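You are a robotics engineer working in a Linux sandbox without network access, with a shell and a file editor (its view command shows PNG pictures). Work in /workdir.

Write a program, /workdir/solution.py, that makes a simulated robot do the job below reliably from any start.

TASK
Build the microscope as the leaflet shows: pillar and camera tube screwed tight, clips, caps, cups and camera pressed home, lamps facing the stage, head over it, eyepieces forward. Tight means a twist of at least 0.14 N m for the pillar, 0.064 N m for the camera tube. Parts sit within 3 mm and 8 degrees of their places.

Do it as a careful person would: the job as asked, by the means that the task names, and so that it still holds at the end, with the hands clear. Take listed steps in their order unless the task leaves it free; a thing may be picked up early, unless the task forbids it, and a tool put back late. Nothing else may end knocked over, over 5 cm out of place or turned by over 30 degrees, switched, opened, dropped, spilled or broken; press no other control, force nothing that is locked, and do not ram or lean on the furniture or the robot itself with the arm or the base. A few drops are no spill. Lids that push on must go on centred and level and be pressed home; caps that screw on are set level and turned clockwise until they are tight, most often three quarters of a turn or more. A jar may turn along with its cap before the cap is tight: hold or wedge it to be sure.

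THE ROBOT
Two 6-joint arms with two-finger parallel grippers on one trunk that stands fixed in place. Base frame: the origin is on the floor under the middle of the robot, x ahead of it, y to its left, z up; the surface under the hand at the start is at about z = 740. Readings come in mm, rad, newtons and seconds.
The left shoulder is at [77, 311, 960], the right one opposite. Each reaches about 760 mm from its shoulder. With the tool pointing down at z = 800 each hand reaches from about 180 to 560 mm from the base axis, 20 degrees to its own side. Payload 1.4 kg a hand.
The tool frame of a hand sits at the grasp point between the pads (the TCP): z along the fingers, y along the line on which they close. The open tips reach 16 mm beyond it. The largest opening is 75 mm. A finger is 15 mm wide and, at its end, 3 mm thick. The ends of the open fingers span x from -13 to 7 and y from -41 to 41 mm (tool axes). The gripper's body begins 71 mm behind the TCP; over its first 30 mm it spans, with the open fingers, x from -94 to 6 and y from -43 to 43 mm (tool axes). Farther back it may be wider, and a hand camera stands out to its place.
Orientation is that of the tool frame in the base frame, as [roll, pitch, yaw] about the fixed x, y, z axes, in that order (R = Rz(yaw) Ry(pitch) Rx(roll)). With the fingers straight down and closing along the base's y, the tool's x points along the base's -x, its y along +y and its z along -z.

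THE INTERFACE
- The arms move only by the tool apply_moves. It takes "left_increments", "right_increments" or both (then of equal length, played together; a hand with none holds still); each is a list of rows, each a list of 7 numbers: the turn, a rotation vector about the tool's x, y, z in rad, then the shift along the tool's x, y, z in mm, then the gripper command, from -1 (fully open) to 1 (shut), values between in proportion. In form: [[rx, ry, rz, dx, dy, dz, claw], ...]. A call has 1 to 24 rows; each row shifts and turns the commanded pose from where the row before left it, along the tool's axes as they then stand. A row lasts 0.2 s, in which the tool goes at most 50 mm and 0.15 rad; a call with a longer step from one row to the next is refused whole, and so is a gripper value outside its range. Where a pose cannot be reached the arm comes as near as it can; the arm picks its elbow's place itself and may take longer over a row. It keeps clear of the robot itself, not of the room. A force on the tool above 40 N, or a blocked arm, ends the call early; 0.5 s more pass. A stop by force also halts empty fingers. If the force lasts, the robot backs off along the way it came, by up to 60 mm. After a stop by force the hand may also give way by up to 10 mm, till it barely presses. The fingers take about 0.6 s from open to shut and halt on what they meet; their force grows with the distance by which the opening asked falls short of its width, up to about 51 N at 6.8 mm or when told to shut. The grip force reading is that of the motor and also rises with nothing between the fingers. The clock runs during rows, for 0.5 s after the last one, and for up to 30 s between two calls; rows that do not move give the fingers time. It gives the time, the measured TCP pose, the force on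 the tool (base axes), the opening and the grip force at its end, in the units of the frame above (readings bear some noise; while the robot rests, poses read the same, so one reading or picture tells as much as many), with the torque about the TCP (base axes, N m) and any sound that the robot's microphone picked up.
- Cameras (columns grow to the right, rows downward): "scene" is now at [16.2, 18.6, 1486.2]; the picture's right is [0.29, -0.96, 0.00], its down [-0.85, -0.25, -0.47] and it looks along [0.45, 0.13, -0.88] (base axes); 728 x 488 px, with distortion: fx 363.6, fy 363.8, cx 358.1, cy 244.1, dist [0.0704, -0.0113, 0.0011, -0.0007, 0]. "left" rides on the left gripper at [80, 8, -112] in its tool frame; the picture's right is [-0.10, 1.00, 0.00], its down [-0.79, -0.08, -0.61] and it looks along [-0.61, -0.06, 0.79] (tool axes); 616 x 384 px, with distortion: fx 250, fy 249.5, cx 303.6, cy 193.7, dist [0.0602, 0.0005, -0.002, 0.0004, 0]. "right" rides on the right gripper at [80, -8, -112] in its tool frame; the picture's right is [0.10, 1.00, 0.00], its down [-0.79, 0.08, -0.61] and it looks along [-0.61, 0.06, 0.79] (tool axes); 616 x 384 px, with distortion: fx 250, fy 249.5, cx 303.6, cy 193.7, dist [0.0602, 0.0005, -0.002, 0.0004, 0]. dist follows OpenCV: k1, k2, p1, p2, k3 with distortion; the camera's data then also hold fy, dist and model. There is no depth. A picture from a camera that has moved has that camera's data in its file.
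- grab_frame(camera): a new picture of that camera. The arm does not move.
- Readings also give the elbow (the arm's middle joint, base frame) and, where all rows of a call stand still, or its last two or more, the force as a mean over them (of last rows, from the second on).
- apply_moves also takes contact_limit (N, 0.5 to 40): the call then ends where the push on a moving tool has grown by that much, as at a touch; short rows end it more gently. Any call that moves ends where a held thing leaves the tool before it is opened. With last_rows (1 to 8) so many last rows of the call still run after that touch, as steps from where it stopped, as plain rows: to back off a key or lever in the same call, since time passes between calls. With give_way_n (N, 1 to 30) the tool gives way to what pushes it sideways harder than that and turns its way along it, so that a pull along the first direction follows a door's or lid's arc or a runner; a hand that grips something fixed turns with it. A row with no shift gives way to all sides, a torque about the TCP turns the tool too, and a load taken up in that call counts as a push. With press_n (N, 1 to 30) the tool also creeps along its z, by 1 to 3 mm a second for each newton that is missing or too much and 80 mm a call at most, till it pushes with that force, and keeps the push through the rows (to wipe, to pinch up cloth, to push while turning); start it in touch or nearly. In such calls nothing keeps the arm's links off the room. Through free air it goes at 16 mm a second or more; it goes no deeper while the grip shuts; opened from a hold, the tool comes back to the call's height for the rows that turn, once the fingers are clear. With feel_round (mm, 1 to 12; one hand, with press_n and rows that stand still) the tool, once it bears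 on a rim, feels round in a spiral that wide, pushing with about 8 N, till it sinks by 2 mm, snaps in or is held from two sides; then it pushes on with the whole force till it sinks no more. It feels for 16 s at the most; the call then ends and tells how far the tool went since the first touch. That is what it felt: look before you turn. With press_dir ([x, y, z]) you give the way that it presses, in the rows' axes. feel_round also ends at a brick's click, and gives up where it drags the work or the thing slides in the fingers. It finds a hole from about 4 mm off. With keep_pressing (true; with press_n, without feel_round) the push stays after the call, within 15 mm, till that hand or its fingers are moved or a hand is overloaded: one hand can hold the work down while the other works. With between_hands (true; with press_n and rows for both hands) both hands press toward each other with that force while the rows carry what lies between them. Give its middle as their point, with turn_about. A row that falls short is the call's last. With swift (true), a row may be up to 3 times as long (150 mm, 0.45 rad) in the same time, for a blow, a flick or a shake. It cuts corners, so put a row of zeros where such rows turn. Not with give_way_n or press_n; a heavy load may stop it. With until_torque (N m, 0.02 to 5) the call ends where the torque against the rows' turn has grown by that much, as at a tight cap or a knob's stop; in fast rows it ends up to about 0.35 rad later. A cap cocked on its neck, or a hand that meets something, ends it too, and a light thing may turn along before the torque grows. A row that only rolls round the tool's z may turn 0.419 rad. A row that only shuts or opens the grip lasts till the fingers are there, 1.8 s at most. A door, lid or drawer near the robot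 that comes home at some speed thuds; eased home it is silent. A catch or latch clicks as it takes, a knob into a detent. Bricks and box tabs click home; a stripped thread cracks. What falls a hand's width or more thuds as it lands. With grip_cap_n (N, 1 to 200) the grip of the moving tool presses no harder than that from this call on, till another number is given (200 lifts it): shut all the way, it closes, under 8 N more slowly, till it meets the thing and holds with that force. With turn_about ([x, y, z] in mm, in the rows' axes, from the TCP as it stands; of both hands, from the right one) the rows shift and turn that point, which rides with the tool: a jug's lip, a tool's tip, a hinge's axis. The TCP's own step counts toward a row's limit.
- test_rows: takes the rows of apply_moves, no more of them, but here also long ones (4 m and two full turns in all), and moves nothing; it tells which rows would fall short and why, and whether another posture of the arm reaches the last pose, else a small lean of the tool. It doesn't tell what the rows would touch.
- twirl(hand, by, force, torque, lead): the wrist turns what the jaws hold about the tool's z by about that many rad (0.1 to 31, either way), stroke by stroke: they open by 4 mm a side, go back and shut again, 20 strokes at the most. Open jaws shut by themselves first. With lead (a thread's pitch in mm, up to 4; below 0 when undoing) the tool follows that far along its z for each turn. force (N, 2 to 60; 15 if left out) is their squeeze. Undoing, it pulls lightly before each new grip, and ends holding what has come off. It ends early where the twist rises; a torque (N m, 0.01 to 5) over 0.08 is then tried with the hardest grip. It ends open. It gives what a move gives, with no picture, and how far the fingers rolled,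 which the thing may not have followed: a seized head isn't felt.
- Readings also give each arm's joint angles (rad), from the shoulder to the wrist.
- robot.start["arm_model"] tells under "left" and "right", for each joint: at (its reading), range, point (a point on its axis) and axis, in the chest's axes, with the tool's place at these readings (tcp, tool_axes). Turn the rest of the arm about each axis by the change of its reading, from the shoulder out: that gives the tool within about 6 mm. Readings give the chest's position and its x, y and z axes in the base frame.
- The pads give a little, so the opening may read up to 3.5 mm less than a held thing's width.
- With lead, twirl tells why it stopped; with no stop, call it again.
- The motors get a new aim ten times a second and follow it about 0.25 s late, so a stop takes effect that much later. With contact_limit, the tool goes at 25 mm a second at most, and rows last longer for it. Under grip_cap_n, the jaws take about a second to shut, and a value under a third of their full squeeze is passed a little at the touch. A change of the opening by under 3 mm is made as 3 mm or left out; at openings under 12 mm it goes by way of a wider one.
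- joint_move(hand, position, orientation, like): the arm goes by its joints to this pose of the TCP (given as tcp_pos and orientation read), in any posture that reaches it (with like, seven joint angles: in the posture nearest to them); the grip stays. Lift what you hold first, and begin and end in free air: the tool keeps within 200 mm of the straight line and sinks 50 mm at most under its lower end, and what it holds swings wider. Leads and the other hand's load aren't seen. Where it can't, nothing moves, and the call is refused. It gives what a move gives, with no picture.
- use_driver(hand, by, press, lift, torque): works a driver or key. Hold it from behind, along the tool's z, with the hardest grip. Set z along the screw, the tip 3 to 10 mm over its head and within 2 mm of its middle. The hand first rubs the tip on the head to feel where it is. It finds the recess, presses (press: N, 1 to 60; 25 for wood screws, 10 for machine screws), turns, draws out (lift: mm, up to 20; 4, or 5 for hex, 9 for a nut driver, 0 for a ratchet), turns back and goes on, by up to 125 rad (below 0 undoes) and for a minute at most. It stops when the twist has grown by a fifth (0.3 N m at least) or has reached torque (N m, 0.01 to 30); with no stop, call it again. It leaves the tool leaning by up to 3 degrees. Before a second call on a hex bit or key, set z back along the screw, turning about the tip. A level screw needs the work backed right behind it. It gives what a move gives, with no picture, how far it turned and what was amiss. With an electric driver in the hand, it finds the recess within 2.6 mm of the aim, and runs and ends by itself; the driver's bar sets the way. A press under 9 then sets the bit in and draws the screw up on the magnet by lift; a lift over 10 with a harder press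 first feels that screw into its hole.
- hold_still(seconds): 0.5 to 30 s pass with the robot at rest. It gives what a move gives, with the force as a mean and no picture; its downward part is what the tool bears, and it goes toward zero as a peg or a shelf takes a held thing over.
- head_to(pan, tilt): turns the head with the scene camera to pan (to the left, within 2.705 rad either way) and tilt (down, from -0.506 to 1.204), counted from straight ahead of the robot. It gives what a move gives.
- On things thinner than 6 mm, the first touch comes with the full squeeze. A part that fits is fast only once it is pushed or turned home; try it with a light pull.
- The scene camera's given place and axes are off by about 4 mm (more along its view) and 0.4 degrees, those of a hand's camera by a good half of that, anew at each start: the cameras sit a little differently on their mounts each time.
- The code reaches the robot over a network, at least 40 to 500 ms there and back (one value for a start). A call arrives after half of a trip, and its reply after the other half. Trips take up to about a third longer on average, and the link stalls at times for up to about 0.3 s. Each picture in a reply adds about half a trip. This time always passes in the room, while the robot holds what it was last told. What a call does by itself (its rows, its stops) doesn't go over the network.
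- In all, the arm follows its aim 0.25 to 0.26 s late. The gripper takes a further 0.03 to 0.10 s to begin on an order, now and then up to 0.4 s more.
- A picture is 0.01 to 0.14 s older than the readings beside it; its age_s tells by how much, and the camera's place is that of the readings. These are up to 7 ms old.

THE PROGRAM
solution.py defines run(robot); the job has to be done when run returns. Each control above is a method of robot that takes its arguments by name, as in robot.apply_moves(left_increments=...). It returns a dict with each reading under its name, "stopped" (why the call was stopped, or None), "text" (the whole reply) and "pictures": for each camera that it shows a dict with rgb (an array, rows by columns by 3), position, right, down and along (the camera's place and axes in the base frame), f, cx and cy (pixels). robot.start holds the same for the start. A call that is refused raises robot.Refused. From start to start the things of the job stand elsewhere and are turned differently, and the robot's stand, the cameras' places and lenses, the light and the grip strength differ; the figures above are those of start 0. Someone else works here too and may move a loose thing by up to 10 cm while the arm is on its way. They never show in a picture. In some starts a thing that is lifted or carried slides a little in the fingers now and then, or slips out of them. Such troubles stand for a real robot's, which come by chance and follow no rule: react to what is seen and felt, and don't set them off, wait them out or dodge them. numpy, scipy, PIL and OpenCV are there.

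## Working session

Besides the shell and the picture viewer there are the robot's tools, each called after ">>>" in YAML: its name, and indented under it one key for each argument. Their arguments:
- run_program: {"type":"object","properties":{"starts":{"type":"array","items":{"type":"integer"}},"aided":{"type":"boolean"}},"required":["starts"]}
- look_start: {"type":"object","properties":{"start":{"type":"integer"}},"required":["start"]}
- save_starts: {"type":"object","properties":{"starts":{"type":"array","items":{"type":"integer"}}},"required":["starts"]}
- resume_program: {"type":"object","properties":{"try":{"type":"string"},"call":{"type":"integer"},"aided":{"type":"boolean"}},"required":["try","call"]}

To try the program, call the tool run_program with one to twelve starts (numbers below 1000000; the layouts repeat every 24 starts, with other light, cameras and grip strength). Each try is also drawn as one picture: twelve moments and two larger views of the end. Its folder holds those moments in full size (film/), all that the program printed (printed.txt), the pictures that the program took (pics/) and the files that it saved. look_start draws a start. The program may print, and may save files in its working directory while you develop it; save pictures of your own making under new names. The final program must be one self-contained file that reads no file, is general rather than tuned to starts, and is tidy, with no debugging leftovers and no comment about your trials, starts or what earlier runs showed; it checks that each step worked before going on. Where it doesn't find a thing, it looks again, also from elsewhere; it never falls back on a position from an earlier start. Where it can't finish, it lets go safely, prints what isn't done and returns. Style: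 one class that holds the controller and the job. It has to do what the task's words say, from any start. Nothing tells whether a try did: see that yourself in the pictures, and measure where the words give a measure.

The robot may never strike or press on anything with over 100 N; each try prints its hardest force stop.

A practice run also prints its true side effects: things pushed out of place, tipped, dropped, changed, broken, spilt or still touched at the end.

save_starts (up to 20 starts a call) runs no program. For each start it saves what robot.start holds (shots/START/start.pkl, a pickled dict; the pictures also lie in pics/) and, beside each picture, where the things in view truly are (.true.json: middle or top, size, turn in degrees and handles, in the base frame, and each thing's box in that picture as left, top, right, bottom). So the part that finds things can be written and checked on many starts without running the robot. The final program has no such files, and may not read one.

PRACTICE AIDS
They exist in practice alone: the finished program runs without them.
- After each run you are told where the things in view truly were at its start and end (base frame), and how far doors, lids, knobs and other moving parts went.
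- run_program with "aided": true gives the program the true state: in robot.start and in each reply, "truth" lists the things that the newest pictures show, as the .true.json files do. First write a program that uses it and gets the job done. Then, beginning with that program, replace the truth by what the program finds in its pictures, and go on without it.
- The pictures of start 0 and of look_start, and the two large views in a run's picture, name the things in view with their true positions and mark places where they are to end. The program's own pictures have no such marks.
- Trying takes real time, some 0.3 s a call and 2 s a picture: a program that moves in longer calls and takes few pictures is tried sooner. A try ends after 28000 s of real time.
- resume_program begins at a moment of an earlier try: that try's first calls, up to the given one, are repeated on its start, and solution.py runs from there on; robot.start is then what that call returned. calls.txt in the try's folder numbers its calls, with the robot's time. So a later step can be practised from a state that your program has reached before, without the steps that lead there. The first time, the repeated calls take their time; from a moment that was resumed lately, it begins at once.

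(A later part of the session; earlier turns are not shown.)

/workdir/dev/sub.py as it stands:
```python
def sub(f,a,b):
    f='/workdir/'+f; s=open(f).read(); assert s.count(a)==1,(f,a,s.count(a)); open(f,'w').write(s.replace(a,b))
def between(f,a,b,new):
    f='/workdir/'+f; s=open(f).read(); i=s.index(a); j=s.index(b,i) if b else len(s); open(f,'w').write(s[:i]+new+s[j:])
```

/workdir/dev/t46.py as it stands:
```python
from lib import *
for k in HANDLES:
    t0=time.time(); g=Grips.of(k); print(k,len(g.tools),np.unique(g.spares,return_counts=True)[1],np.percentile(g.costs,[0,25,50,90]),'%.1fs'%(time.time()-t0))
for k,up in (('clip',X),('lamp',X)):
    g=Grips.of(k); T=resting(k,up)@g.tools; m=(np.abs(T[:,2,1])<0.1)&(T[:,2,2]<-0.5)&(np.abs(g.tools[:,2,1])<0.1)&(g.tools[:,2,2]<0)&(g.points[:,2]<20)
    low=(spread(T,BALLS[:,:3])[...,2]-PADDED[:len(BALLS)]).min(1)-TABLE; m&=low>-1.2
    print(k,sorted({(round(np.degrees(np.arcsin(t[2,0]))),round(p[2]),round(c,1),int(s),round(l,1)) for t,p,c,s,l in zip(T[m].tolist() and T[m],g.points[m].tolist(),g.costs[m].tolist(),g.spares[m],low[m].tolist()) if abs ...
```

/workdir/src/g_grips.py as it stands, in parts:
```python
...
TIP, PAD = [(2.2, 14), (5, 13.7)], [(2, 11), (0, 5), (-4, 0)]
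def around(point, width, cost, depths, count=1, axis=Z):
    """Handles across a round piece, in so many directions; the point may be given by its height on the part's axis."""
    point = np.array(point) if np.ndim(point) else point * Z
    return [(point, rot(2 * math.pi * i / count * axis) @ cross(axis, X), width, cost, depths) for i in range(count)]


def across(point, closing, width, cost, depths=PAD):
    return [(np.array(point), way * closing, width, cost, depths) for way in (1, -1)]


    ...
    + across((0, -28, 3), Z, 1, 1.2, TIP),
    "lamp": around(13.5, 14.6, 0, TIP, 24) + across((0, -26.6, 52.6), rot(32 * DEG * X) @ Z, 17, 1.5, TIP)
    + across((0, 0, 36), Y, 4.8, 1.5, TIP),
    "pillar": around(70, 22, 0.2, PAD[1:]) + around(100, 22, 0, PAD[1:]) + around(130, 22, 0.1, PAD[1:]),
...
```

```bash
cd /workdir/dev; export OMP_NUM_THREADS=1; python - <<'EOF'
from sub import *
sub('src/g_grips.py','''    "lamp": around(13.5, 14.6, 0, TIP, 24) + across((0, -26.6, 52.6), rot(32 * DEG * X) @ Z, 17, 1.5, TIP)
    + across((0, 0, 36), Y, 4.8, 1.5, TIP),''','''    "lamp": around(13.5, 14.6, 0, TIP, 24) + around(8.5, 14.6, 0, [(2.2, 15)], 24)
    + across((0, -26.6, 52.6), rot(32 * DEG * X) @ Z, 17, 1.5, TIP) + across((0, 0, 36), Y, 4.8, 1.5, TIP),''')
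EOF
python t46.py; (OVER=9 python t21.py 0 1 2 3 4 5 6 7 8 9 10 11 > ../tmp/r1.txt 2>&1 &) ; (OVER=9 python t21.py 12 13 14 15 16 17 18 19 20 21 22 23 > ../tmp/r2.txt 2>&1 &); cat ../src/i_finder.py
```

```text
filter 15 [15] [0.21 0.21 0.21 0.21] 0.0s
plate 15 [15] [0.19 0.19 0.19 0.2 ] 0.0s
clip 3078 [  12    2 3064] [0.17 0.18 0.27 1.37] 0.9s
lamp 2970 [  30    8 2932] [0.17 0.17 0.18 0.41] 2.0s
pillar 215 [215] [0.  0.  0.1 0.2] 0.1s
sleeve 192 [192] [0.   0.   0.05 0.22] 0.1s
arm 1145 [  40   16 1089] [0.2  0.2  0.23 0.49] 1.3s
cap 240 [240] [0.12 0.17 0.18 0.68] 0.1s
head 2333 [  98   28 2207] [0.   1.62 2.28 3.28] 2.4s
tube 288 [288] [0.   0.   0.11 0.62] 0.1s
camera 336 [336] [0.   0.   0.12 0.28] 0.2s
eyepiece 240 [240] [0.   0.   0.12 0.48] 0.1s
cup 192 [192] [0.12 0.17 0.18 4.36] 0.1s
clip [(-52, 12, 0.9, 14, -1.0), (-45, 10, 2.9, 14, 0.5), (-45, 12, 0.5, 14, 0.5), (-45, 12, 2.1, 14, 2.2), (-37, 12, 0.6, 14, 0.8), (-30, 12, 0.8, 14, 1.1), (-22, 12, 1.4, 14, 1.5), (22, 10, 0.3, 14, -0.3), (22, 10, 2.1, 14, 1.1), (22, 12, 0.3, 14, -0.3), (22, 12, 0.4, 14, 1.1), (30, 10, 0.3, 14, -1.1), (30, 10, 1.8, 14, 0.5), (30, 12, 0.3, 14, -1.1), (30, 12, 0.4, 14, 0.5)]
lamp [(-52, 8, 0.2, 14, -0.4), (-52, 14, 0.2, 14, -1.0), (-52, 14, 0.2, 14, 1.0), (-45, 8, 0.2, 14, 3.2), (-45, 14, 0.2, 14, 2.5), (-45, 14, 0.2, 14, 4.2), (-37, 8, 0.2, 14, 3.6), (-37, 14, 0.2, 14, 2.8), (-37, 14, 0.2, 14, 4.3), (-30, 8, 0.2, 14, 4.0), (-30, 14, 0.2, 14, 3.1), (-30, 14, 0.2, 14, 4.3), (-22, 8, 0.2, 14, 4.5), (-22, 14, 0.2, 14, 3.5), (-22, 14, 0.2, 14, 4.3), (22, 8, 0.2, 14, 4.0), (22, 14, 0.2, 14, 3.1), (22, 14, 0.8, 7, 1.7), (30, 8, 1.4, 7, 3.4)]
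# ---------------------------------------------------------------- finding things

# For each material, against the mat: mean and deviation of the logs of brightness, redness and blueness.
TINTS = np.array([[(-0.05, 0, 0), (0.22, 0.025, 0.025)], [(0.25, 0.27, 0.09), (0.33, 0.035, 0.035)],
                  [(-1.08, 0.2, 0.12), (0.35, 0.08, 0.06)], [(-0.05, 0.2, 0.09), (0.45, 0.08, 0.05)],
                  [(-0.55, -0.23, 0.68), (0.35, 0.15, 0.17)], [(-0.5, 0.24, 0.17), (0.2, 0.025, 0.022)],
                  [(0.54, 0.28, 0), (0.2, 0.04, 0.05)]], np.float32)
MAINLY = {"base": [WHITE], "wide tray": [TRAY], "small tray": [TRAY], "head": [WHITE, BLACK], "arm": [WHITE], "pillar": [METAL],
          "camera": [BLUE], "filter": [BLUE], "lamp": [BLACK, METAL], "eyepiece": [BLACK, METAL], "tube": [BLACK, METAL],
          "clip": [METAL]}
HOMES = {"plate": ("wide tray", (0, 0, 14)), "filter": ("wide tray", (-80, 0, 14)), "pillar": ("small tray", (0, 0, 4.5))}
LEVELS = (0, 4.5, 14, DECK)
CELLS = {"base": 7, "wide tray": 6, "small tray": 6, "head": 6, "arm": 5, "lamp": 3, "clip": 2.5}
LIES = {"head": [X, -X, -Y, -Z], "arm": [X, -X, -Z], "pillar": [X], "sleeve": [X], "camera": [-Z], "cap": [X], "tube": [-Z],
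        "eyepiece": [-Z], "clip": [-Z]}


def tints(colours, green):
    return np.log((colours + 6) / (np.float32(green) + 6)) @ np.array([[0, 1, 0], [1, -1, -1], [0, 0, 1]], np.float32)


def likeness(tint, mean, scatter):
    """How well tints go with a material, in eighths of a log."""
    return (8 * np.log(np.exp(-0.5 * np.minimum(((tint - mean) / scatter) ** 2 @ np.ones(3, np.float32), 40)) / np.prod(scatter, -1) + 5)).astype(np.int8)


def greenish(colours):
    return (colours[..., 1] > 1.17 * colours[..., 0]) & (colours[..., 1] > 1.05 * colours[..., 2])


def find_mat(picture, camera):
    """The mat's near right and far left corners, and whether it ends within the picture."""
    _, labels, sizes, _ = cv2.connectedComponentsWithStats(greenish(picture.smooth).astype(np.uint8))
    pixels = np.argwhere(labels == 1 + sizes[1:, 4].argmax())[::3, ::-1]
    rays = picture.rays(pixels) @ camera[:3, :3].T
    places = camera[:2, 3] + rays[:, :2] * (TABLE - camera[2, 3]) / rays[:, 2:]
    return np.percentile(places, [0.2, 99.8], axis=0), picture.contains(pixels, 2).all()


def find_leaflet(picture, camera, mat):
    """The leaflet's pose, by where its white rim borders on the mat."""
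    green = greenish(picture.smooth)
    white = (picture.smooth.min(2) > np.median(picture.smooth[green, 1])) & ~green
    guesses = np.mgrid[mat[1, 0] - 290:mat[1, 0] - 160:4, mat[:, 1].mean() - 200:mat[:, 1].mean() + 200:6, -9:9.1:1.5].reshape(3, -1).T
    poses, merit = frames(np.column_stack([guesses[:, :2], 0 * guesses[:, 0] + TABLE]), spin(2, guesses[:, 2] * DEG)), 0
    for inward in (4, 9, -4, -9):
        rim = [(0, y, inward) for y in range(-210, 211, 30)] + [(0, way * (218 - inward), z) for z in range(10, 121, 22) for way in (1, -1)]
        pixels = picture.project(spread(inverse(camera) @ poses, rim @ rot(38 * DEG * Y).T))
        merit += picture.sample(pixels, (white if inward > 0 else green).astype(np.float32)).mean(1)
    return poses[merit.argmax()]


class View:
    """A picture with the arms as they stood, to be set against what is known."""

    def __init__(self, belief, name, picture):
        self.name, self.picture, self.arms = name, picture, belief.arms()
        green = greenish(picture.smooth[::4, ::4])
        if green.sum() > 150 or name not in belief.greens:
            belief.greens[name] = np.median(picture.smooth[::4, ::4][green], 0) if green.any() else COLOURS[MAT]
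        self.green = belief.greens[name]

    def prepare(self, belief):
        """Draws all that is known into the picture, freed of distortion."""
        picture = self.picture
        belief.recall(self.arms)
        self.camera = belief.camera(self.name, picture)[0]
        tint = tints(cv2.undistort(picture.smooth, picture.lens, picture.distortion), self.green)
        self.likes = np.stack([likeness(tint, *material) for material in TINTS])
        pixels = np.mgrid[0.5:picture.width:2, 0.5:picture.height:2].T
        self.rays = unit(np.dstack([pixels, np.ones(pixels.shape[:2])]) @ np.linalg.inv(picture.lens).T).astype(np.float32)
        rays = self.rays @ self.camera[:3, :3].T
        self.depth = ((TABLE - 2 - self.camera[2, 3]) / np.minimum(rays[..., 2], -1e-3)).astype(np.float32)
        places = self.camera[:2, 3] + rays[..., :2] * self.depth[..., None]
        near, far = places - belief.mat[0], (places - belief.mat[1]).max(-1)
        known = (near[..., 0] > 6) & (near[..., 1] > -120) & (far < 250) & picture.contains(picture.project(self.rays), 3)
        self.material = np.where(known, MAT, NOTHING).astype(np.uint8)
        for shape, pose in belief.scene():
            self.draw(shape, pose)
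        for beyond in (far, -near[..., 1]):
            samples = tint[::2, ::2][(beyond > 12) & (beyond < 80) & (self.material == MAT)]
            zone = cv2.resize((beyond > -10).astype(np.uint8), tint.shape[1::-1], interpolation=cv2.INTER_NEAREST).view(bool)
            likes = likeness(tint[zone], np.median(samples, 0), [0.3, 0.045, 0.05]) if len(samples) > 30 else 50
            self.likes[MAT][zone] = np.maximum(self.likes[MAT][zone], likes)

    def draw(self, shape, pose):
        seen = inverse(pose) @ self.camera
        for rows in np.array_split(np.arange(len(self.rays)), 8):
            depth, material = (v.reshape(len(rows), -1) for v in shape.cast(seen[:3, 3], self.rays[rows].reshape(-1, 3) @ seen[:3, :3].T))
            nearer = (depth < self.depth[rows]) & (self.material[rows] != HAND)
            self.depth[rows] = np.where(nearer, depth, self.depth[rows])
            self.material[rows] = np.where(nearer, material, self.material[rows])

    def gains(self, materials):
        """For each pixel: how much better these materials explain it than what is known, and how deep it is free."""
        size, known = self.likes.shape[:0:-1], np.zeros(self.likes.shape[1:], np.int8)
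        for material, likes in enumerate(self.likes):
            near = cv2.dilate((self.material == material).astype(np.uint8), np.ones((3, 3)))
            known = np.maximum(known, likes * cv2.resize(near, size, interpolation=cv2.INTER_NEAREST).view(np.int8))
        free = self.depth * self.rays[..., 2] * ~cv2.dilate((self.material >= HAND).astype(np.uint8), np.ones((5, 5))).view(bool)
        seam = cv2.resize(cv2.morphologyEx(self.material, cv2.MORPH_GRADIENT, np.ones((3, 3))), size, interpolation=cv2.INTER_NEAREST)
        gain = np.clip((self.likes[materials].max(0) - known) / np.float32(20), -1, np.where(seam, np.float32(0.2), np.float32(1)))
        return np.dstack([gain, cv2.resize(free, size, interpolation=cv2.INTER_NEAREST)])

    def sharpness(self, points):
        """Pixels to the millimetre at these points, as a mean; nothing where they are hidden."""
        inside = apply(inverse(self.camera), points)
        pixels = (inside @ self.picture.lens.T)[:, :2] / np.maximum(inside[:, 2:], 1)
        column, row = (np.clip(pixels, 0, [self.picture.width - 1, self.picture.height - 1]) / 2).astype(int).T
        seen = self.picture.contains(pixels, 8) & (self.depth[row, column] > np.linalg.norm(inside, axis=1) - 6)
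        return np.mean(seen * (inside[:, 2] > 20) * np.minimum(self.picture.lens[0, 0] / np.linalg.norm(inside, axis=1), 1.3))


class Stencil:
    """One way for a kind of thing to lie: points that it fills, then points on the ground just round it, with weights."""

    def __init__(self, kind, up, cell, bonus):
        shape, random = SHAPES[kind], np.random.default_rng(0)
        self.pose, self.bonus = resting(kind, up) if kind in HANDLES else frame(TABLE * Z), bonus
        inside = random.uniform(shape.low, shape.high, (12000, 3))
        depth = -shape.distance(inside)
        core, inside = inside[depth.argmax()], inside[(depth > -0.4) & (depth < 1.5 * cell)]
        placed = apply(self.pose, np.vstack([inside[:400], shape.cloud]))[:, :2]
        ground = random.uniform(placed.min(0) - 3 * cell, placed.max(0) + 3 * cell, (900, 2))
        ground = ground[np.abs(cdist(ground, placed).min(1) - 1.9 * cell) < 0.5 * cell]
        ground = apply(inverse(self.pose), np.column_stack([ground, np.full(len(ground), TABLE + 1)]))
        ground = ground[shape.distance(ground) > cell][:50]
        self.points = np.vstack([core, inside[:99], ground])
        self.weights = np.append(np.full(100, 0.01), np.full(len(ground), -0.6 / len(ground)))
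        self.pose = shifted(self.pose, -apply(self.pose, core) * [1, 1, 0])

    @classmethod
    @functools.cache
    def of(cls, kind):
        usual = RESTS.get(kind, [Z]) + [Y] * (kind == "head")
        return [cls(kind, up, CELLS.get(kind, 3.5), 0.1 * (i < len(usual))) for i, up in enumerate(usual + LIES.get(kind, []))]


class Evidence:
    """How much all views speak for one kind of thing at each cell of the room over the mat."""

    def __init__(self, belief, views, kind):
        self.kind, self.cell, shape = kind, CELLS.get(kind, 3.5), SHAPES[kind]
        self.stencils = Stencil.of(kind)
        top = max(apply(stencil.pose, stencil.points)[:, 2].max() for stencil in self.stencils) + 30 - TABLE
        self.low = np.append(belief.mat[0] - 30, TABLE)
        size = (np.append(belief.mat[1] - belief.mat[0] + 60, top) / self.cell).astype(int)
        total, weight = np.zeros((2, size[2], size[1], size[0]), np.float32)
        materials = MAINLY.get(kind, [BLACK])
        for view in views:
            gains, lens = view.gains(materials), view.picture.lens
            seen = lens @ (inverse(view.camera) @ frame(self.low, self.cell * np.eye(3)))[:3]
            level = (np.arange(size[1])[:, None] * seen[2, 1] + np.arange(size[0]) * seen[2, 0]).astype(np.float32)
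            for k in range(size[2]):
                plane = np.column_stack([seen[:, :2], seen[:, 3] + k * seen[:, 2]])
                layer, depth = cv2.warpPerspective(gains, plane, size[:2], flags=cv2.WARP_INVERSE_MAP), level + np.float32(plane[2, 2])
                counts = ((depth > 20) & (depth < layer[..., 1] + 3)) * np.float32(lens[0, 0]) / np.maximum(depth, 200)
                total[k] += counts * layer[..., 0]
                weight[k] += counts
        self.volume = np.ascontiguousarray((total / (weight + 0.15)).T)
        places = self.low + self.cell * np.mgrid[:size[0], :size[1], :1].reshape(3, -1).T
        eye, things = places.mean(0) + 1e5 * Z, belief.scene()[:len(KIT)]
        ground = [1e5 - cast(things, frame(eye), unit(part - eye))[0] for part in np.array_split(places, 16)]
        self.ground = cv2.dilate(np.concatenate(ground).reshape(size[:2]), np.ones((int(1.5 * shape.radius / self.cell) | 1,) * 2))

    def fill(self, stencil, poses):
        """How well a stencil goes with the evidence at each of these poses."""
        cells = (spread(poses, stencil.points) - self.low) / self.cell
        found = map_coordinates(self.volume, np.moveaxis(cells, -1, 0), order=1, mode="nearest")
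        return found @ stencil.weights + np.minimum(cells[..., :100, 2].min(-1) * self.cell + 1, 0) / 10

    def guesses(self, count):
        """The stencils and poses, flat on some level, that go best with the evidence and differ from each other."""
        found, shape, strides = [], SHAPES[self.kind], np.array(self.volume.strides) // 4
        for stencil in self.stencils:
            turns = 1 if self.kind in ROUND and abs(stencil.pose[2, 2]) > 0.7 else int(np.clip(shape.radius * 4 / self.cell, 24, 90))
            for level in LEVELS if self.kind in HANDLES else (0,):
                pose = shifted(stencil.pose, level * Z)
                layer = self.volume[..., round((apply(pose, stencil.points[0])[2] - TABLE) / self.cell)]
                layer = layer + 0.5 * cv2.dilate(np.ascontiguousarray(layer), np.ones((int(2 * shape.radius / self.cell) | 1,) * 2))
                layer = np.where(self.ground > level - 1 if level else True, layer, -1).ravel()
                spots = np.argpartition(-layer, 3000)[:3000]
                spots = spots[layer[spots] > 0.25]
                for yaw in np.arange(turns if len(spots) else 0) * 2 * math.pi / turns:
                    there = frame(axes=spin(2, yaw)) @ pose
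                    offsets = ((apply(there, stencil.points) - TABLE * Z) / self.cell).round().astype(int) @ strides
                    merit = self.volume.take(spots[:, None] * strides[1] + offsets, mode="clip") @ stencil.weights + stencil.bonus
                    for i in np.argsort(-merit)[:2 + 300 // turns]:
                        place = self.low[:2] + self.cell * np.array(divmod(spots[i], self.volume.shape[1]))
                        found.append((merit[i], stencil, shifted(there, np.append(place, 0))))
        return self.distinct(found, count)

    def distinct(self, guesses, count):
        """The best of these guesses (merit, stencil, pose) that differ from each other."""
        guesses, shape, chosen = sorted(guesses, key=lambda guess: -guess[0])[:2000], SHAPES[self.kind], []
        marks = np.array([shape.low * Z, shape.high * Z]) if self.kind in ROUND else self.stencils[0].points[:16]
        marks, left = spread(np.array([pose for _, _, pose in guesses]).reshape(-1, 4, 4), marks), np.ones(len(guesses), bool)
        while left.any() and len(chosen) < count:
            chosen.append(guesses[left.argmax()])
            left &= np.linalg.norm(marks - marks[left.argmax()], axis=2).mean(1) > 3 + 0.2 * shape.radius
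        return chosen

    def uneven(self, pose):
        """Whether anything lies near enough to a thing at this pose to prop it up."""
        cell = np.clip((apply(pose, SHAPES[self.kind].middle) - self.low)[:2] / self.cell, 0, np.array(self.ground.shape) - 1).astype(int)
        return self.ground[tuple(cell)] > 2

    def climb(self, stencil, pose, free, pace=1.0):
        """The pose near this one that goes best with the evidence; it may tilt and rise only if it is free to."""
        random, shape = np.random.default_rng(0), SHAPES[self.kind]
        scale = pace * self.cell * np.array([1, 1, free, *np.array([1.5 * free, 1.5 * free, 1.5]) / shape.radius])
        for share in (1, 1, 1, 0.7, 0.5, 0.35):
            steps, middle = random.standard_normal((100, 6)) * scale * share, apply(pose, shape.middle)
            steps[0] = 0
            poses = frames(middle + steps[:, :3], Rotation.from_rotvec(steps[:, 3:]).as_matrix()) @ frame(-middle) @ pose
            fills = self.fill(stencil, poses)
            pose = poses[fills.argmax()]
        return fills.max() + stencil.bonus - 0.1 * free, stencil, pose


def reversed_(tray):
    """A tray's pose with its ends exchanged, which leaves its outline as it is."""
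    return tray.pose @ frame(2 * tray.shape.middle * [1, 1, 0], spin(2, math.pi))


def trials(belief, evidence):
    """The poses that are worth a close fit, each with its merit so far and whether it is free to tilt."""
    guesses, found = evidence.guesses(16), []
    for tray in belief.of(HOMES[evidence.kind][0]) if evidence.kind in HOMES else ():
        for pose in () if tray.lost else (tray.pose, reversed_(tray)):
            fill, _, pose = evidence.climb(evidence.stencils[0], pose @ frame(HOMES[evidence.kind][1]), False, 0.5)
            found.append((fill + 0.5, pose, False))
    for free in (False, True) if evidence.kind in HANDLES else (False,):
        climbed = [evidence.climb(stencil, pose, free) for _, stencil, pose in guesses if not free or evidence.uneven(pose)]
        found += [(fill, pose, free) for fill, _, pose in evidence.distinct(climbed, 5 - free)]
    return found


def find(belief, views, thing, least):
    """Places a lost thing where the views speak most for it and its edges fit, if that has the least merit asked for."""
    evidence, start, results = Evidence(belief, views, thing.kind), belief.state(), []
    for fill, pose, free in trials(belief, evidence):
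        if any(0.5 * fill + 0.88 < result[0] for result in results):
            continue
        belief.restore(start)
        turn = 1.5 * evidence.cell / thing.shape.radius / DEG
        belief.place(thing, pose, doubt(3, turn + 2) if free else doubt((3, 3, 0.5), (1, 1, turn)) if thing.kind in HANDLES
                     else doubt((4, 4, 0.05), (0.02, 0.02, turn)))
        sharp = np.array([view.sharpness(apply(pose, evidence.stencils[0].points[:100])) for view in views])
        found = counted = 0
        for i in np.argsort(-sharp)[:6]:
            if sharp[i] > 0.1 and (counted < 1.5 or found > 0.3 * counted):
                belief.recall(views[i].arms)
                share = belief.observe(views[i].name, views[i].picture, thing, least=0.3)
                found, counted = (found + sharp[i] * share, counted + sharp[i]) if share is not None else (found, counted)
        share = found / (counted + 0.05)
        TRACE.append((thing.kind, fill, share, counted, free, share + 0.5 * fill, belief.pose(thing)))
        results.append((share + 0.5 * fill, share, counted, apply(pose, thing.shape.middle), belief.state()))
    results.sort(key=lambda result: -result[0])
    merit, share, counted, _, state = results[0] if results else (0, 0, 0, None, start)
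    belief.restore(state if merit > least and share > 0.33 else start)
    belief.recall(start[3])
    thing.clues, thing.sure = [result[3] for result in results], merit > 1.1 and counted > 2.2
    for view in () if thing.lost else views:
        view.draw(thing.shape, thing.pose)
    for tray in belief.of(HOMES[thing.kind][0]) if thing.kind in HOMES and not thing.lost else ():
        if np.linalg.norm(apply(reversed_(tray), HOMES[thing.kind][1]) - thing.pose[:3, 3]) < 20:
            belief.place(tray, reversed_(tray), doubt((2, 2, 0.05), (0.02, 0.02, 0.7)))
    return merit


def lacks(belief, name, picture, thing):
    """Whether a picture has the colours of what lies behind a thing rather than the thing's own."""
    scene, camera, index = belief.scene(), belief.camera(name, picture)[0], belief.things.index(thing)
    inside = apply(inverse(camera) @ scene[index][1], Stencil.of(thing.kind)[0].points[:100])
    pixels, (_, material, owner) = picture.project(inside), cast(scene, camera, unit(inside))
    behind = cast(scene[:index] + scene[index + 1:], camera, unit(inside))[1]
    seen = (owner == index) & picture.contains(pixels, 3) & (inside[:, 2] > 20) & (behind < HAND) & (behind != material)
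    if seen.sum() < 30:
        return False
    tint = tints(picture.sample(pixels[None, seen])[0], belief.greens[name])
    own, other = (likeness(tint, *TINTS[which[seen]].swapaxes(0, 1)) for which in (material, behind))
    return np.mean(other > own + 8) > 0.6


TRACE = []
```

```bash
cd /workdir; cat src/d_picture.py; cat dev/refind.py
```

```text
# ---------------------------------------------------------------- pictures and the edges in them

TABLE = 740.0


class Picture:
    """One picture with its lens, and the camera's pose as the robot reads it."""

    def __init__(self, data):
        self.rgb = np.asarray(data["rgb"])
        self.height, self.width = self.rgb.shape[:2]
        self.lens = np.array([[data["f"], 0, data["cx"]], [0, data["fy"], data["cy"]], [0, 0, 1.0]])
        self.distortion = np.array(data["dist"], float)
        self.read = frame(data["position"], square(np.column_stack([data["right"], data["down"], data["along"]])))

    @property
    @functools.lru_cache(maxsize=4)
    def smooth(self):
        return cv2.GaussianBlur(self.rgb.astype(np.float32), (0, 0), 0.7)

    def project(self, points):
        """Pixels of points given in the camera's frame."""
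        depth = np.maximum(points[..., 2], 1e-3)
        x, y = np.clip(points[..., 0] / depth, -2.2, 2.2), np.clip(points[..., 1] / depth, -2.2, 2.2)
        k1, k2, p1, p2, _ = self.distortion
        r2 = x * x + y * y
        scale = 1 + (k1 + k2 * np.minimum(r2, 3.5)) * np.minimum(r2, 3.5)
        return np.stack([self.lens[0, 0] * (x * scale + 2 * p1 * x * y + p2 * (r2 + 2 * x * x)) + self.lens[0, 2],
                         self.lens[1, 1] * (y * scale + p1 * (r2 + 2 * y * y) + 2 * p2 * x * y) + self.lens[1, 2]], -1)

    def rays(self, pixels):
        """Unit rays through pixels, in the camera's frame."""
        flat = cv2.undistortPointsIter(np.asarray(pixels, float).reshape(-1, 1, 2), self.lens, self.distortion,
                                       None, None, (cv2.TERM_CRITERIA_COUNT, 12, 0)).reshape(-1, 2)
        return unit(np.column_stack([flat, np.ones(len(flat))]))

    def contains(self, pixels, margin=0):
        return ((pixels[..., 0] >= margin) & (pixels[..., 0] <= self.width - 1 - margin)
                & (pixels[..., 1] >= margin) & (pixels[..., 1] <= self.height - 1 - margin))

    def sample(self, pixels, image=None):
        pixels = np.asarray(pixels, np.float32)
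        return cv2.remap(self.smooth if image is None else image, pixels[..., 0], pixels[..., 1], cv2.INTER_LINEAR,
                         borderMode=cv2.BORDER_REPLICATE)


def cast(scene, camera, rays):
    """Depth, material and owner (index into the scene, -1 for the table) along rays of a camera."""
    rays = rays @ camera[:3, :3].T
    depth = np.where(rays[:, 2] < -1e-3, (TABLE - 6 - camera[2, 3]) / np.minimum(rays[:, 2], -1e-3), 1e5)
    material, owner = np.where(depth < 1500, MAT, NOTHING), np.full(len(rays), -1)
    for index, (shape, pose) in enumerate(scene):
        far, kind = shape.cast((camera[:3, 3] - pose[:3, 3]) @ pose[:3, :3], rays @ pose[:3, :3])
        nearer = far < depth
        depth[nearer], material[nearer], owner[nearer] = far[nearer], kind[nearer], index
    return depth, material, owner


class Edges:
    """The visible edges of one thing of a scene, and the picture's contrast across each of them."""

    STEP = 0.5

    def __init__(self, picture, camera, scene, index, most=360):
        shape, pose = scene[index]
        self.picture = picture
        seen = inverse(camera) @ pose
        points, directions, exists = shape.outline(inverse(seen)[:3, 3])
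        inside = apply(seen, points)
        pixels = picture.project(inside)
        tangents = picture.project(inside + 0.2 * directions @ seen[:3, :3].T) - pixels
        sight = np.linalg.norm(tangents, axis=1) * inside[:, 2] / (0.2 * picture.lens[0, 0])
        ids = np.flatnonzero(exists & (inside[:, 2] > 20) & picture.contains(pixels, 3) & (sight > 0.25))
        ids = ids[np.linspace(0, len(ids) - 1, min(len(ids), 3 * most)).astype(int)]
        self.count = 0
        if not len(ids):
            return
        far = np.linalg.norm(inside[ids], axis=1)
        ids = ids[cast(scene, camera, inside[ids] / far[:, None])[0] > far - 1.2]
        if not len(ids):
            return
        normals = unit(tangents[ids])[:, ::-1] * [1, -1]
        far = np.linalg.norm(inside[ids], axis=1)
        beside = np.concatenate([pixels[ids] + way * normals for way in (-1.6, -0.3, 0.3, 1.6)])
        depth, material, owner = (v.reshape(4, -1) for v in cast(scene, camera, picture.rays(beside)))
        sharp = (material[1] != material[2]) | (np.abs(depth[1] - depth[2]) > 6)
        sharp |= (material[0] != material[3]) & (ids >= len(points) - len(shape.ridges))
        thin = (material[0] == material[3]) & (material[1] != material[2])
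        before, after = np.where(thin, material[1], material[0]), np.where(thin, material[2], material[3])
        contrast = COLOURS[after] - COLOURS[before]
        hidden = ((owner != index) & (owner >= 0) & ((depth < far - 2) | (material == NOTHING))).any(0)
        keep = sharp & ~hidden & (owner == index).any(0) & (np.linalg.norm(contrast, axis=1) > 45)
        keep = np.flatnonzero(keep)
        keep = keep[np.linspace(0, len(keep) - 1, min(len(keep), most)).astype(int)]
        self.ids, self.count = ids[keep], len(keep)
        self.points, self.pixels, self.normals = points[self.ids], pixels[self.ids], normals[keep]
        self.shiny = ((before == METAL) | (after == METAL))[keep] & ((before != BLACK) & (after != BLACK))[keep]
        self.weight = np.where(self.shiny, 0.5, 1.0)
        self.contrast, self.before, self.after = contrast[keep], before[keep], after[keep]

    def measure(self, reach):
        """Samples the picture across each edge, so many pixels to both sides."""
        self.reach, contrast, before, after = reach, self.contrast, self.before, self.after
        self.offsets = np.arange(-self.reach, self.reach + 0.01, self.STEP)
        steps = np.arange(-self.reach - 1, self.reach + 1.01, self.STEP)
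        line = self.pixels[:, None] + steps[None, :, None] * self.normals[:, None]
        sideways = self.normals[:, None, ::-1] * [0.8, -0.8]
        colours = (self.picture.sample(line + sideways) + self.picture.sample(line - sideways)) / 2
        change = colours[:, 4:] - colours[:, :-4]
        level = (colours[:, 4:] + colours[:, :-4]).mean(2) / 2
        response = np.einsum("nsc,nc->ns", change, unit(contrast))
        grey = change.sum(2) / math.sqrt(3)
        green = (change @ [-0.75, 0.65, 0.1]) * ((after == MAT).astype(float) - (before == MAT))[:, None]
        on_mat = ((after == MAT) | (before == MAT))[:, None]
        shiny = np.where(on_mat, np.maximum(2.0 * green + 0.45 * np.abs(grey), 0),
                         0.8 * np.where(((before == WHITE) | (after == WHITE))[:, None], response, np.abs(grey)))
        response = np.where(self.shiny[:, None], shiny, response) * self.picture.contains(line[:, 2:-2])
        clearness = np.maximum(response, 0) / (0.25 * level + 25)
        self.strength = np.clip((clearness - 0.1) / 0.45, 0, 1)
        left, middle, right = response[:, :-2], response[:, 1:-1], response[:, 2:]
        peak = (middle > left) & (middle >= right)
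        self.peaks = self.offsets[1:-1] + self.STEP * np.clip((right - left) / np.maximum(
            2 * (2 * middle - left - right), 1e-9), -0.5, 0.5)
        self.belief = peak * self.strength[:, 1:-1] * (0.6 + 0.4 * np.minimum(clearness[:, 1:-1] / 2, 1))

    def score(self, moves):
        """How well the edges fit when each is moved along its normal; one row of moves per guess."""
        columns = np.rint((moves + self.reach) / self.STEP).astype(int)
        found = self.strength[np.arange(self.count), np.clip(columns, 0, len(self.offsets) - 1)]
        return (found * (np.abs(moves) <= self.reach)) @ self.weight / self.weight.sum()

    def match(self, moves, spread):
        """For each edge, where the picture has it and how sure that is, given that it is expected at moves."""
        likely = self.belief * np.exp(-0.5 * ((self.peaks - moves[:, None]) / spread) ** 2)
        total = likely.sum(1)
        return (likely * self.peaks).sum(1) / np.maximum(total, 1e-9), self.weight * total / (total + 0.15)

    def motion(self, camera, pose):
        """Where the edges lie along their normals for these poses, and how that changes with a step of the thing."""
        world = apply(pose, self.points)
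        inside = (world - camera[:3, 3]) @ camera[:3, :3]
        pixels = self.picture.project(inside)
        slopes = np.stack([((self.picture.project(inside + 0.05 * axis) - pixels) * self.normals).sum(1) / 0.05
                           for axis in (X, Y, Z)], 1) @ camera[:3, :3].T
        return ((pixels - self.pixels) * self.normals).sum(1), np.hstack([slopes, cross(world - pose[:3, 3], slopes)])


def search(edges, slopes, prior):
    """The step, drawn from a wide prior, under which the edges fit best."""
    random, root = np.random.default_rng(0), np.linalg.cholesky(prior)
    middle, scatter, best = np.zeros(6), np.eye(6), np.zeros((1, 6))
    for _ in range(8):
        guesses = np.vstack([best, middle + random.standard_normal((700, 6)) @ scatter.T])
        merit = edges.score(guesses @ (slopes @ root).T) - 0.004 * (guesses ** 2).sum(1)
        best = guesses[np.argsort(-merit)[:24]]
        middle, scatter = best[:5].mean(0), np.linalg.cholesky(np.cov(best.T) + 2e-4 * np.eye(6))
    return root @ best[0]


def align(picture, camera, scene, index, prior):
    """Fits a thing's edges, given the covariance of its pose against the camera.

    Gives the step to where it is seen, the information in the picture about that step with its gradient,
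    and the share of its edges that were found; None if too little of it is in view."""
    shape, start = scene[index]
    scene, step, stiff = list(scene), np.zeros(6), np.linalg.inv(prior)
    edges = Edges(picture, camera, scene, index)
    if edges.count < 14:
        return None
    slopes = edges.motion(camera, start)[1]
    doubt = math.sqrt(np.percentile(((slopes @ prior) * slopes).sum(1), 85))
    if doubt > 1.7:
        edges.measure(min(round(3 * doubt) + 2, 45))
        step = search(edges, slopes, prior)
    for spreads in ([(2.5, 1.8, 1.3)] if doubt > 4 else []) + [(1.6, 1.2, 0.9, 0.8)]:
        if step.any():
            scene[index] = shape, nudged(start, step)
            edges = Edges(picture, camera, scene, index)
            if edges.count < 14:
                return step, np.zeros((6, 6)), np.zeros(6), 0.0
        edges.measure(round(3 * spreads[0]))
        for width in spreads:
            moves, slopes = edges.motion(camera, nudged(start, step))
            found, weight = edges.match(moves, width)
            information = slopes.T @ (slopes * weight[:, None]) / width ** 2
            gradient = slopes.T @ (weight * (found - moves)) / width ** 2 + information @ step
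            step = np.linalg.solve(stiff + information, gradient)
    return step, information, gradient, weight.sum() / edges.weight.sum()


"refind.py kinds RUN_start... : runs the finder again on the first search's pictures for these kinds"
from show import *
def data(a,which=0):
    run=rundir(a); L=[l.split() for l in open(run+'/log.txt')]; lo=[int(w[0]) for w in L if w[1:2]==['SEARCH']][which]; hi=[int(w[0]) for w in L if w[1:2]==['SEARCHED']][which]
    B=undump(f'{run}/state_{hi}.pkl')[1]['belief']; views=[]
    for n in sorted(int(f[:-4]) for f in os.listdir(run+'/seen')):
        if lo<n<=hi: name,p,b=seen(run,n); views.append(View(b,name,p))
    T={}
    for n,v in pickle.load(open(run+'/truth.pkl','rb')).items():
        if lo<n<=hi:
            for x in v:
                if x['name'] in NAMES: T[(NAMES[x['name']],*np.round(np.array(x['centre'])/8))]=x
    return B,views,[(k[0],np.array(x['centre'],float),x) for k,x in T.items()]
if __name__=='__main__':
  kinds=sys.argv[1].split(','); V=int(os.environ.get('V',1))
  for a in sys.argv[2:]:
    t0=time.time(); B,views,T=data(a); b=B.things[1]; off=apply(B.pose(b),b.shape.middle)-[c for k,c,x in T if k=='base'][-1]; off[2]=0
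    def err(k,p): return min([np.linalg.norm(apply(p,SHAPES[k].middle)-off-c) for kk,c,x in T if kk==k]+[999])
    ts=B.of(*kinds); arms=B.arms()
    for t in ts: B.place(t,NOWHERE)
    for v in views: v.prepare(B)
    B.recall(arms); out=[]
    for t in ts:
        TRACE.clear(); m=find(B,views,t,0.6); out.append('%s %.2f e%.0f%s'%(t.kind,m,err(t.kind,t.pose) if not t.lost else -1,'!'*int(t.sure)))
        if V>1 or (V and (t.lost or err(t.kind,t.pose)>8 or m<1.05)): out[-1]+=' {'+'; '.join('f%.2f s%.2f c%.1f%s e%.0f'%(f,s,c,'F'*int(fr),err(k,p)) for k,f,s,c,fr,_,p in TRACE)+'}'
    print(a,len(views),' | '.join(out),'%.0fs'%(time.time()-t0),flush=True)
```

```bash
cd /workdir; cat src/e_kinematics.py | head -130; cat dev/harness.py; cat dev/cfg.py; ls runs 2>/dev/null | tail -3; ls | head -30
```

```text
# ---------------------------------------------------------------- the arms' build

SIDE = {"left": 1, "right": -1}
UPPER_ARM, FOREARM, WRIST, REACH = 264.0, np.array([-60.0, 0, 245.0]), 74.0, np.array([44.0, 0, 166.3])
JOINT_LOW = np.array([-2.5, -1.53, 0.035, -1.535, -1.535, -2.059])
JOINT_HIGH = np.array([2.5, 2.05, 3.05, 1.535, 1.535, 2.059])
MASSES = np.array([1.2, 0.9, 0.45, 0.4, 0.75])


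def spin(axis, angles):
    """Rotation matrices about coordinate axis 0, 1 or 2, for any array of angles."""
    angles = np.asarray(angles, float)
    m = np.zeros(angles.shape + (3, 3))
    i, j = (axis + 1) % 3, (axis + 2) % 3
    m[..., axis, axis] = 1
    m[..., i, i] = m[..., j, j] = np.cos(angles)
    m[..., j, i] = np.sin(angles)
    m[..., i, j] = -m[..., j, i]
    return m


def frames(places, axes):
    poses = np.zeros(np.broadcast_shapes(np.shape(places)[:-1], np.shape(axes)[:-2]) + (4, 4))
    poses[..., :3, :3], poses[..., :3, 3], poses[..., 3, 3] = axes, places, 1
    return poses


def spread(poses, points):
    """Points given in a frame, placed at each of an array of poses."""
    return points @ np.swapaxes(poses[..., :3, :3], -1, -2) + poses[..., None, :3, 3]


def shoulder(hand):
    return np.array([60.0, 300.0 * SIDE[hand], 960.0])


def skeleton(hand, joints):
    """The tool's pose, and a point on each joint's axis with that axis; for any array of postures."""
    a = np.asarray(joints, float)
    foot = spin(2, a[..., 0])
    upper, fore, wrist = (foot @ spin(1, a[..., 1:n].sum(-1)) for n in (2, 3, 4))
    tool = wrist @ spin(0, a[..., 4]) @ spin(2, a[..., 5])
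    steps = [shoulder(hand) + 0 * foot[..., 0], 20 * foot[..., 0], UPPER_ARM * upper[..., 2], fore @ FOREARM,
             WRIST * wrist[..., 2], 0 * foot[..., 0]]
    points = np.cumsum(np.stack(steps, -2), -2)
    axes = np.stack([foot[..., 2], foot[..., 1], foot[..., 1], foot[..., 1], wrist[..., 0], tool[..., 2]], -2)
    return frames(points[..., 5, :] + tool @ REACH, tool), points, axes


def forward(hand, joints):
    return skeleton(hand, joints)[0]


def backward(hand, poses):
    """The elbow-up posture for any array of tool poses; out of reach, the elbow's angle leaves its range."""
    axes = poses[..., :3, :3]
    w = poses[..., :3, 3] - axes @ REACH - shoulder(hand)
    yaw = np.arctan2(w[..., 1], w[..., 0])
    r = spin(2, -yaw) @ axes
    pitch = (np.arctan2(r[..., 0, 2], r[..., 2, 2]) + math.pi / 2) % (2 * math.pi) - math.pi / 2
    out, up = np.hypot(w[..., 0], w[..., 1]) - 20 - WRIST * np.sin(pitch), w[..., 2] - WRIST * np.cos(pitch)
    fore = np.linalg.norm(FOREARM)
    cosine = (out ** 2 + up ** 2 - UPPER_ARM ** 2 - fore ** 2) / (2 * UPPER_ARM * fore)
    bend = np.arccos(np.clip(cosine, -1, 1))
    lift = np.arctan2(out, up) - np.arctan2(fore * np.sin(bend), UPPER_ARM + fore * np.cos(bend))
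    elbow = bend - math.atan2(FOREARM[0], FOREARM[2])
    return np.stack([yaw, lift, elbow - 3 * np.maximum(cosine - 1, 0), pitch - lift - elbow,
                     -np.arcsin(np.clip(r[..., 1, 2], -1, 1)), np.arctan2(r[..., 1, 0], r[..., 1, 1])], -1)


def slack(joints):
    """How far a posture is from the nearest joint limit or from a stretched elbow."""
    room = np.minimum(joints - JOINT_LOW, JOINT_HIGH - joints)
    room[..., 2] = np.minimum(room[..., 2], (joints[..., 2] - 0.33) / 2.5)
    return room.min(-1)


def jacobian(hand, joints, point=None):
    """The step of the tool, taken at a point, for a turn of each joint."""
    tool, points, axes = skeleton(hand, joints)
    return np.vstack([cross(axes, (tool[:3, 3] if point is None else point) - points).T, axes.T])


def burden(hand, joints, load=0.0, at=(0, 0, 0)):
    """The torque in N m that the arm's own weight and a load in kg, at a point of the tool's frame, put on each joint."""
    tool, points, axes = skeleton(hand, joints)
    middles = np.vstack([(points[1:4] + points[2:5]) / 2, points[5], apply(tool, [(-30, 0, -90), at])])
    weights = -9.81e-3 * np.append(MASSES, load)[:, None] * Z
    return np.array([axes[j] @ cross(middles - points[j], weights)[max(j - 1, 0):].sum(0) for j in range(6)])


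def tool_pose(reply, hand):
    return frame(reply[hand + "_tcp_pos"], Rotation.from_euler("xyz", reply[hand + "_orientation"]).as_matrix())


def joint_angles(reply, hand):
    yaw, lift, _, elbow, pitch, swivel, roll = reply[hand + "_joint angles"]
    return np.array([yaw, lift, elbow, pitch, swivel - math.pi / 2, roll]) * np.where([1, 0, 0, 0, 1, 1], -SIDE[hand], 1)


def gripper_balls():
    """Balls that fill a gripper: x, y, z in the tool's frame, radius, and the share of the opening that adds to y."""
    balls, sections = [], np.array(FINGER_SECTIONS[::-1]).T
    for z in (14.7, 11, 6.5, 1, -6, -15, -26, -40, -57):
        back, inner, outer = (np.interp(z, sections[0], values) for values in sections[1:])
        r = (outer - inner) / 2
        for x in np.linspace(back + r, 7.5 - r, int((7.5 - back - 2 * r) / (2 * r + 1.5)) + 2):
            balls += [(x, way * (inner + r), z, r, way / 2) for way in (1, -1)]
    balls += [(x, way * 23, z, 5, way / 2) for x in (-89, 3) for z in (-52, -63) for way in (1, -1)]
    balls += [(x, y, -86, 17, 0) for x in (-79, -56, -32, -9) for y in (-28, 0, 28)]
    balls += [(x, y, -72, 6, 0) for x in (-89, 1) for y in (-39, -13, 13, 39)]
    balls += [(-44, 0, -125, 38, 0), (-44, 0, -166, 44, 0), (5, 0, -122, 16, 0), (32, 0, -124, 14, 0), (58, 0, -124, 14, 0),
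              (84, 0, -124, 22, 0)]
    return np.array(balls)


BALLS = gripper_balls()
LINK_BALLS = [(1, 0.6, 42), (1, 1.0, 48), (2, 0.25, 46), (2, 0.5, 40), (2, 0.75, 38), (2, 1.0, 44), (3, 0.5, 42)]
RADII = np.concatenate([BALLS[:, 3], [r for _, _, r in LINK_BALLS], [42]])


def balls(hand, joints, width):
    """The middles of the balls that fill the gripper and the arm, for any array of postures."""
    tool, points, axes = skeleton(hand, joints)
    inside = BALLS[:, :3] + np.asarray(width, float)[..., None, None] * BALLS[:, 4:] * Y
    links = [points[..., j, :] * (1 - f) + points[..., j + 1, :] * f for j, f, _ in LINK_BALLS]
    motor = points[..., 4, :] - 42 * axes[..., 4, :]
    return np.concatenate([spread(tool, inside), np.stack(links + [motor], -2)], -2)


import sys,os,glob,json,pickle,time,importlib.util,traceback
os.environ['OMP_NUM_THREADS']=os.environ['OPENBLAS_NUM_THREADS']='1'
import numpy as np, cv2
cv2.setNumThreads(1)
def load():
    src=''.join(open(f).read() for f in sorted(glob.glob('/workdir/src/[a-z]_*.py')))
    open('prog.py','w').write(src); spec=importlib.util.spec_from_file_location('prog',os.path.abspath('prog.py')); m=importlib.util.module_from_spec(spec); sys.modules['prog']=m; spec.loader.exec_module(m); return m
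sys.path.insert(0,'/workdir/dev'); P=load(); np.set_printoptions(precision=1,suppress=True,linewidth=220)
class Tap:
    def __init__(s,robot): s.r=robot; s.n=0; s.start=robot.start; s.Refused=robot.Refused; s.sounds=[]; s.truth=None
    def __getattr__(s,k):
        f=getattr(s.r,k)
        def g(**kw):
            s.n+=1; r=f(**kw)
            for l in r['text'].split('\n'):
                if any(w in l.lower() for w in('sound','click','thud','crack','hear')): s.sounds.append(l); LOG.write('   SOUND %d %s %s\n'%(s.n,l,r.get('heard')))
            if r.get('truth'): s.truth=r['truth']
            if r.get('stopped'): LOG.write('   STOP %d %s\n'%(s.n,r['stopped']))
            return r
        return g
LOG=open('log.txt','w',buffering=1); JL=open('joints.txt','w',buffering=1); os.makedirs('seen',exist_ok=True)
def fmt(w):
    if isinstance(w,np.ndarray) and w.shape==(6,): return '[%.1f %.1f %.1f|%.1f %.1f %.1f]'%(*w[:3],*np.degrees(w[3:]))
    if isinstance(w,(float,np.floating)): return '%.2f'%w
    if isinstance(w,(list,tuple)): return '('+' '.join(map(fmt,w))+')'
    return str(w)
SH={id(v):k for k,v in P.SHAPES.items()}
def dump(obj,f):
    p=pickle.Pickler(open(f,'wb')); p.persistent_id=lambda o:SH.get(id(o)) if isinstance(o,P.Shape) else None; p.dump(obj)
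def undump(f):
    u=pickle.Unpickler(open(f,'rb')); u.persistent_load=lambda k:P.SHAPES[k]; return u.load()
class Dev(P.Builder):
    def note(s,*w): LOG.write('%d '%s.robot.n+' '.join(map(fmt,w))+s.err+'\n'); s.err=''
    err=''
    def spy(s,hand):
        if not AIDED: return ''
        if not s.robot.truth: s.robot.grab_frame(camera=hand)
        return [(x['name'][-6:],x['centre'][2],x['yaw']) for x in s.things() if x['name'] in('pillar','camera tube','microscope head','focus arm') and x['centre'][2]>840]
    def things(s): T=s.robot.truth or []; return T['things'] if isinstance(T,dict) else T
    def look(s,name,*a,**k):
        s.robot.truth=None; r=super().look(name,*a,**k); p=s.view.picture
        if a and s.robot.truth: s.against(a[-1] if a[-1].holder is not None or a[0].holder is None else a[0])
        dump((name,p.rgb,p.lens,p.distortion,p.read,s.belief),'seen/%d.pkl'%s.robot.n)
        if AIDED: TRUTH[s.robot.n]=s.things()
        return r
    def miss(s,t,T):
        B=s.belief; m=P.apply(B.pose(t),t.shape.middle); c=[x for x in T if NAMES.get(x['name'])==t.kind]
        if not c: return None
        x=min(c,key=lambda x:np.linalg.norm(m-x['centre'])); return m-x['centre'],x
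    def against(s,t):
        B=s.belief; T=s.things(); e,b=s.miss(t,T),s.miss(t.seat.parent if t.seat else B.things[1],T)
        if e: s.err=' ~%s t%.0f/%s y%s z%s'%((e[0]-(b[0] if b else 0)).round(1),P.angle(B.pose(t)[:3,2],P.Z)/P.DEG,e[1]['tilt'],e[1]['yaw'],e[1]['centre'][2])
    def search(s,everywhere):
        s.note('SEARCH',everywhere,[t.kind for t in s.belief.things if t.lost]); n=s.robot.n; lost=[t for t in s.belief.things if t.lost]; super().search(everywhere); P.TRACE.clear()
        T=[x for k,v in TRUTH.items() if k>n for x in v]; b=s.miss(s.belief.things[1],T); out=[]
        for t in lost:
            e=None if t.lost else s.miss(t,T)
            if t.lost or (e and np.linalg.norm(e[0]-(b[0] if b else 0))>7): out.append(t.kind+(' LOST' if t.lost else str(e[0].round())))
        import resource; s.note('SEARCHED',out,'MB',resource.getrusage(0).ru_maxrss//1024); s.save('search')
    def play(s,hand,aims,**k):
        try: super().play(hand,aims,**k)
        finally:
            r=s.belief.read[hand]; JL.write('%d %s lag %s fr %s tcp %s w %.1f f %s\n'%(s.robot.n,hand[0],((P.backward(hand,s.aim[hand])-r-s.lead(hand,r))*1e3).round(),(s.friction(hand,r)*1e3).round(),s.belief.pose(hand)[:3,3],s.belief.width[hand],np.array(s.reply[hand+'_wrist_force'])))
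        if time.time()>T0+s.limit*60 or os.path.getsize('/workdir/tmp/crashes')>=s.crashes: raise SystemExit
    limit=999; crashes=7
    def save(s,tag):
        dump((s.robot.n,{k:v for k,v in s.__dict__.items() if k not in('robot','view','reply','setbacks')}),'state_%d.pkl'%s.robot.n); pickle.dump(TRUTH,open('truth.pkl','wb'))
        s.note('== SAVED',tag,'clock %.0f cpu %.0f real %.0f'%(s.reply['clock'],time.process_time(),time.time()-T0))
    def restore(s,f):
        s.robot.n,d=undump(f); s.__dict__.update(d); s.drift={h:20 for h in P.SIDE}; s.take(s.robot.start)
    def achieve(s,seat):
        if seat.kind in s.skip and seat.part is None: return None
        n=s.robot.n
        try: why=super().achieve(seat)
        except Exception:
            LOG.write('CRASH '+traceback.format_exc()); why='crash'; open('/workdir/tmp/crashes','a').write('x')
            try: s.recover()
            except Exception: LOG.write('CRASH '+traceback.format_exc())
        if s.robot.n>n or why: s.note('== FAILED' if why else '== DONE',seat.kind,why or ''); s.save(seat.kind)
        return why if seat.kind in('pillar','sleeve','arm','head') and seat.part is None else None
    skip=()
TRUTH={}; T0=time.time(); AIDED=False
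NAMES={'microscope base':'base','blue filter':'filter','stage plate':'plate','spot lamp':'lamp','spacer sleeve':'sleeve','focus arm':'arm','microscope head':'head','eyepiece':'eyepiece','stage clip':'clip','pillar':'pillar','pillar cap':'cap','camera tube':'tube','microscope camera':'camera','eye cup':'cup'}
LIMIT=75
033_start4
033_start6
033_start8
bak
dev
pics
runs
shots
solution.py
src
start0
tmp
```

```bash
cd /workdir; cat dev/sol_mech.py; ls -d runs/033* | head -3; ls runs/033_start1 | head -20; grep -h -i "reach" runs/033_start*/calls.txt | cut -c1-260 | head -8; grep -h "STOP" runs/033_start*/log.txt | cut -c1-200 | sed 's/STOP [0-9]* //' | sort | uniq -c | sort -rn | head; cat tmp/r1.txt tmp/r2.txt
```

```text
exec(open('/workdir/dev/harness.py').read())
def run(robot):
    global AIDED
    AIDED='truth' in robot.start; b=Dev(Tap(robot)); cfg={}; exec(open('/workdir/dev/cfg.py').read(),cfg)
    b.limit=cfg.get('LIMIT',999); S=int(os.getcwd().split('start')[-1].split('_')[0])
    if cfg.get('STATE'): b.restore(glob.glob('/workdir/runs/'+cfg['STATE'])[0]); b.survey=lambda:None
    try:
        if 'before' in cfg: cfg['before'](b,P,np,S)
        b.build(); b.note('== END')
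    except SystemExit: b.note('== TIME UP')
    except Exception: LOG.write('CRASH '+traceback.format_exc())
runs/033_start0
runs/033_start1
runs/033_start12
__pycache__
calls.txt
film
film.png
joints.txt
log.txt
pics
printed.txt
prog.py
seen
solution.py
state_1026.pkl
state_1066.pkl
state_110.pkl
state_1116.pkl
state_1159.pkl
state_1307.pkl
state_1321.pkl
state_1330.pkl
state_155.pkl
      7    stopped in row 3 (left hand): the arm was blocked (hand on something outside); the commanded pose is now the measured one
      3    stopped in row 9 (right hand): the arm was blocked; the commanded pose is now the measured one
      3    stopped in row 3 (right hand): the arm was blocked (hand on something outside); the commanded pose is now the measured one
      2    stopped in row 8 (left hand): the held thing left the tool; the commanded pose is now the measured one
      2    stopped in row 3 (left hand): the arm was blocked; the commanded pose is now the measured one
      2    stopped in row 24 (right hand): the arm was blocked; the commanded pose is now the measured one
      1    stopped in row 7 (left hand): the arm was blocked (forearm on something outside); the commanded pose is now the measured one
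      1    stopped in row 6 (right hand): the held thing left the tool; the commanded pose is now the measured one
      1    stopped in row 6 (left hand): the held thing left the tool; the commanded pose is now the measured one
      1    stopped in row 5 (right hand): the held thing left the tool; the commanded pose is now the measured one
```

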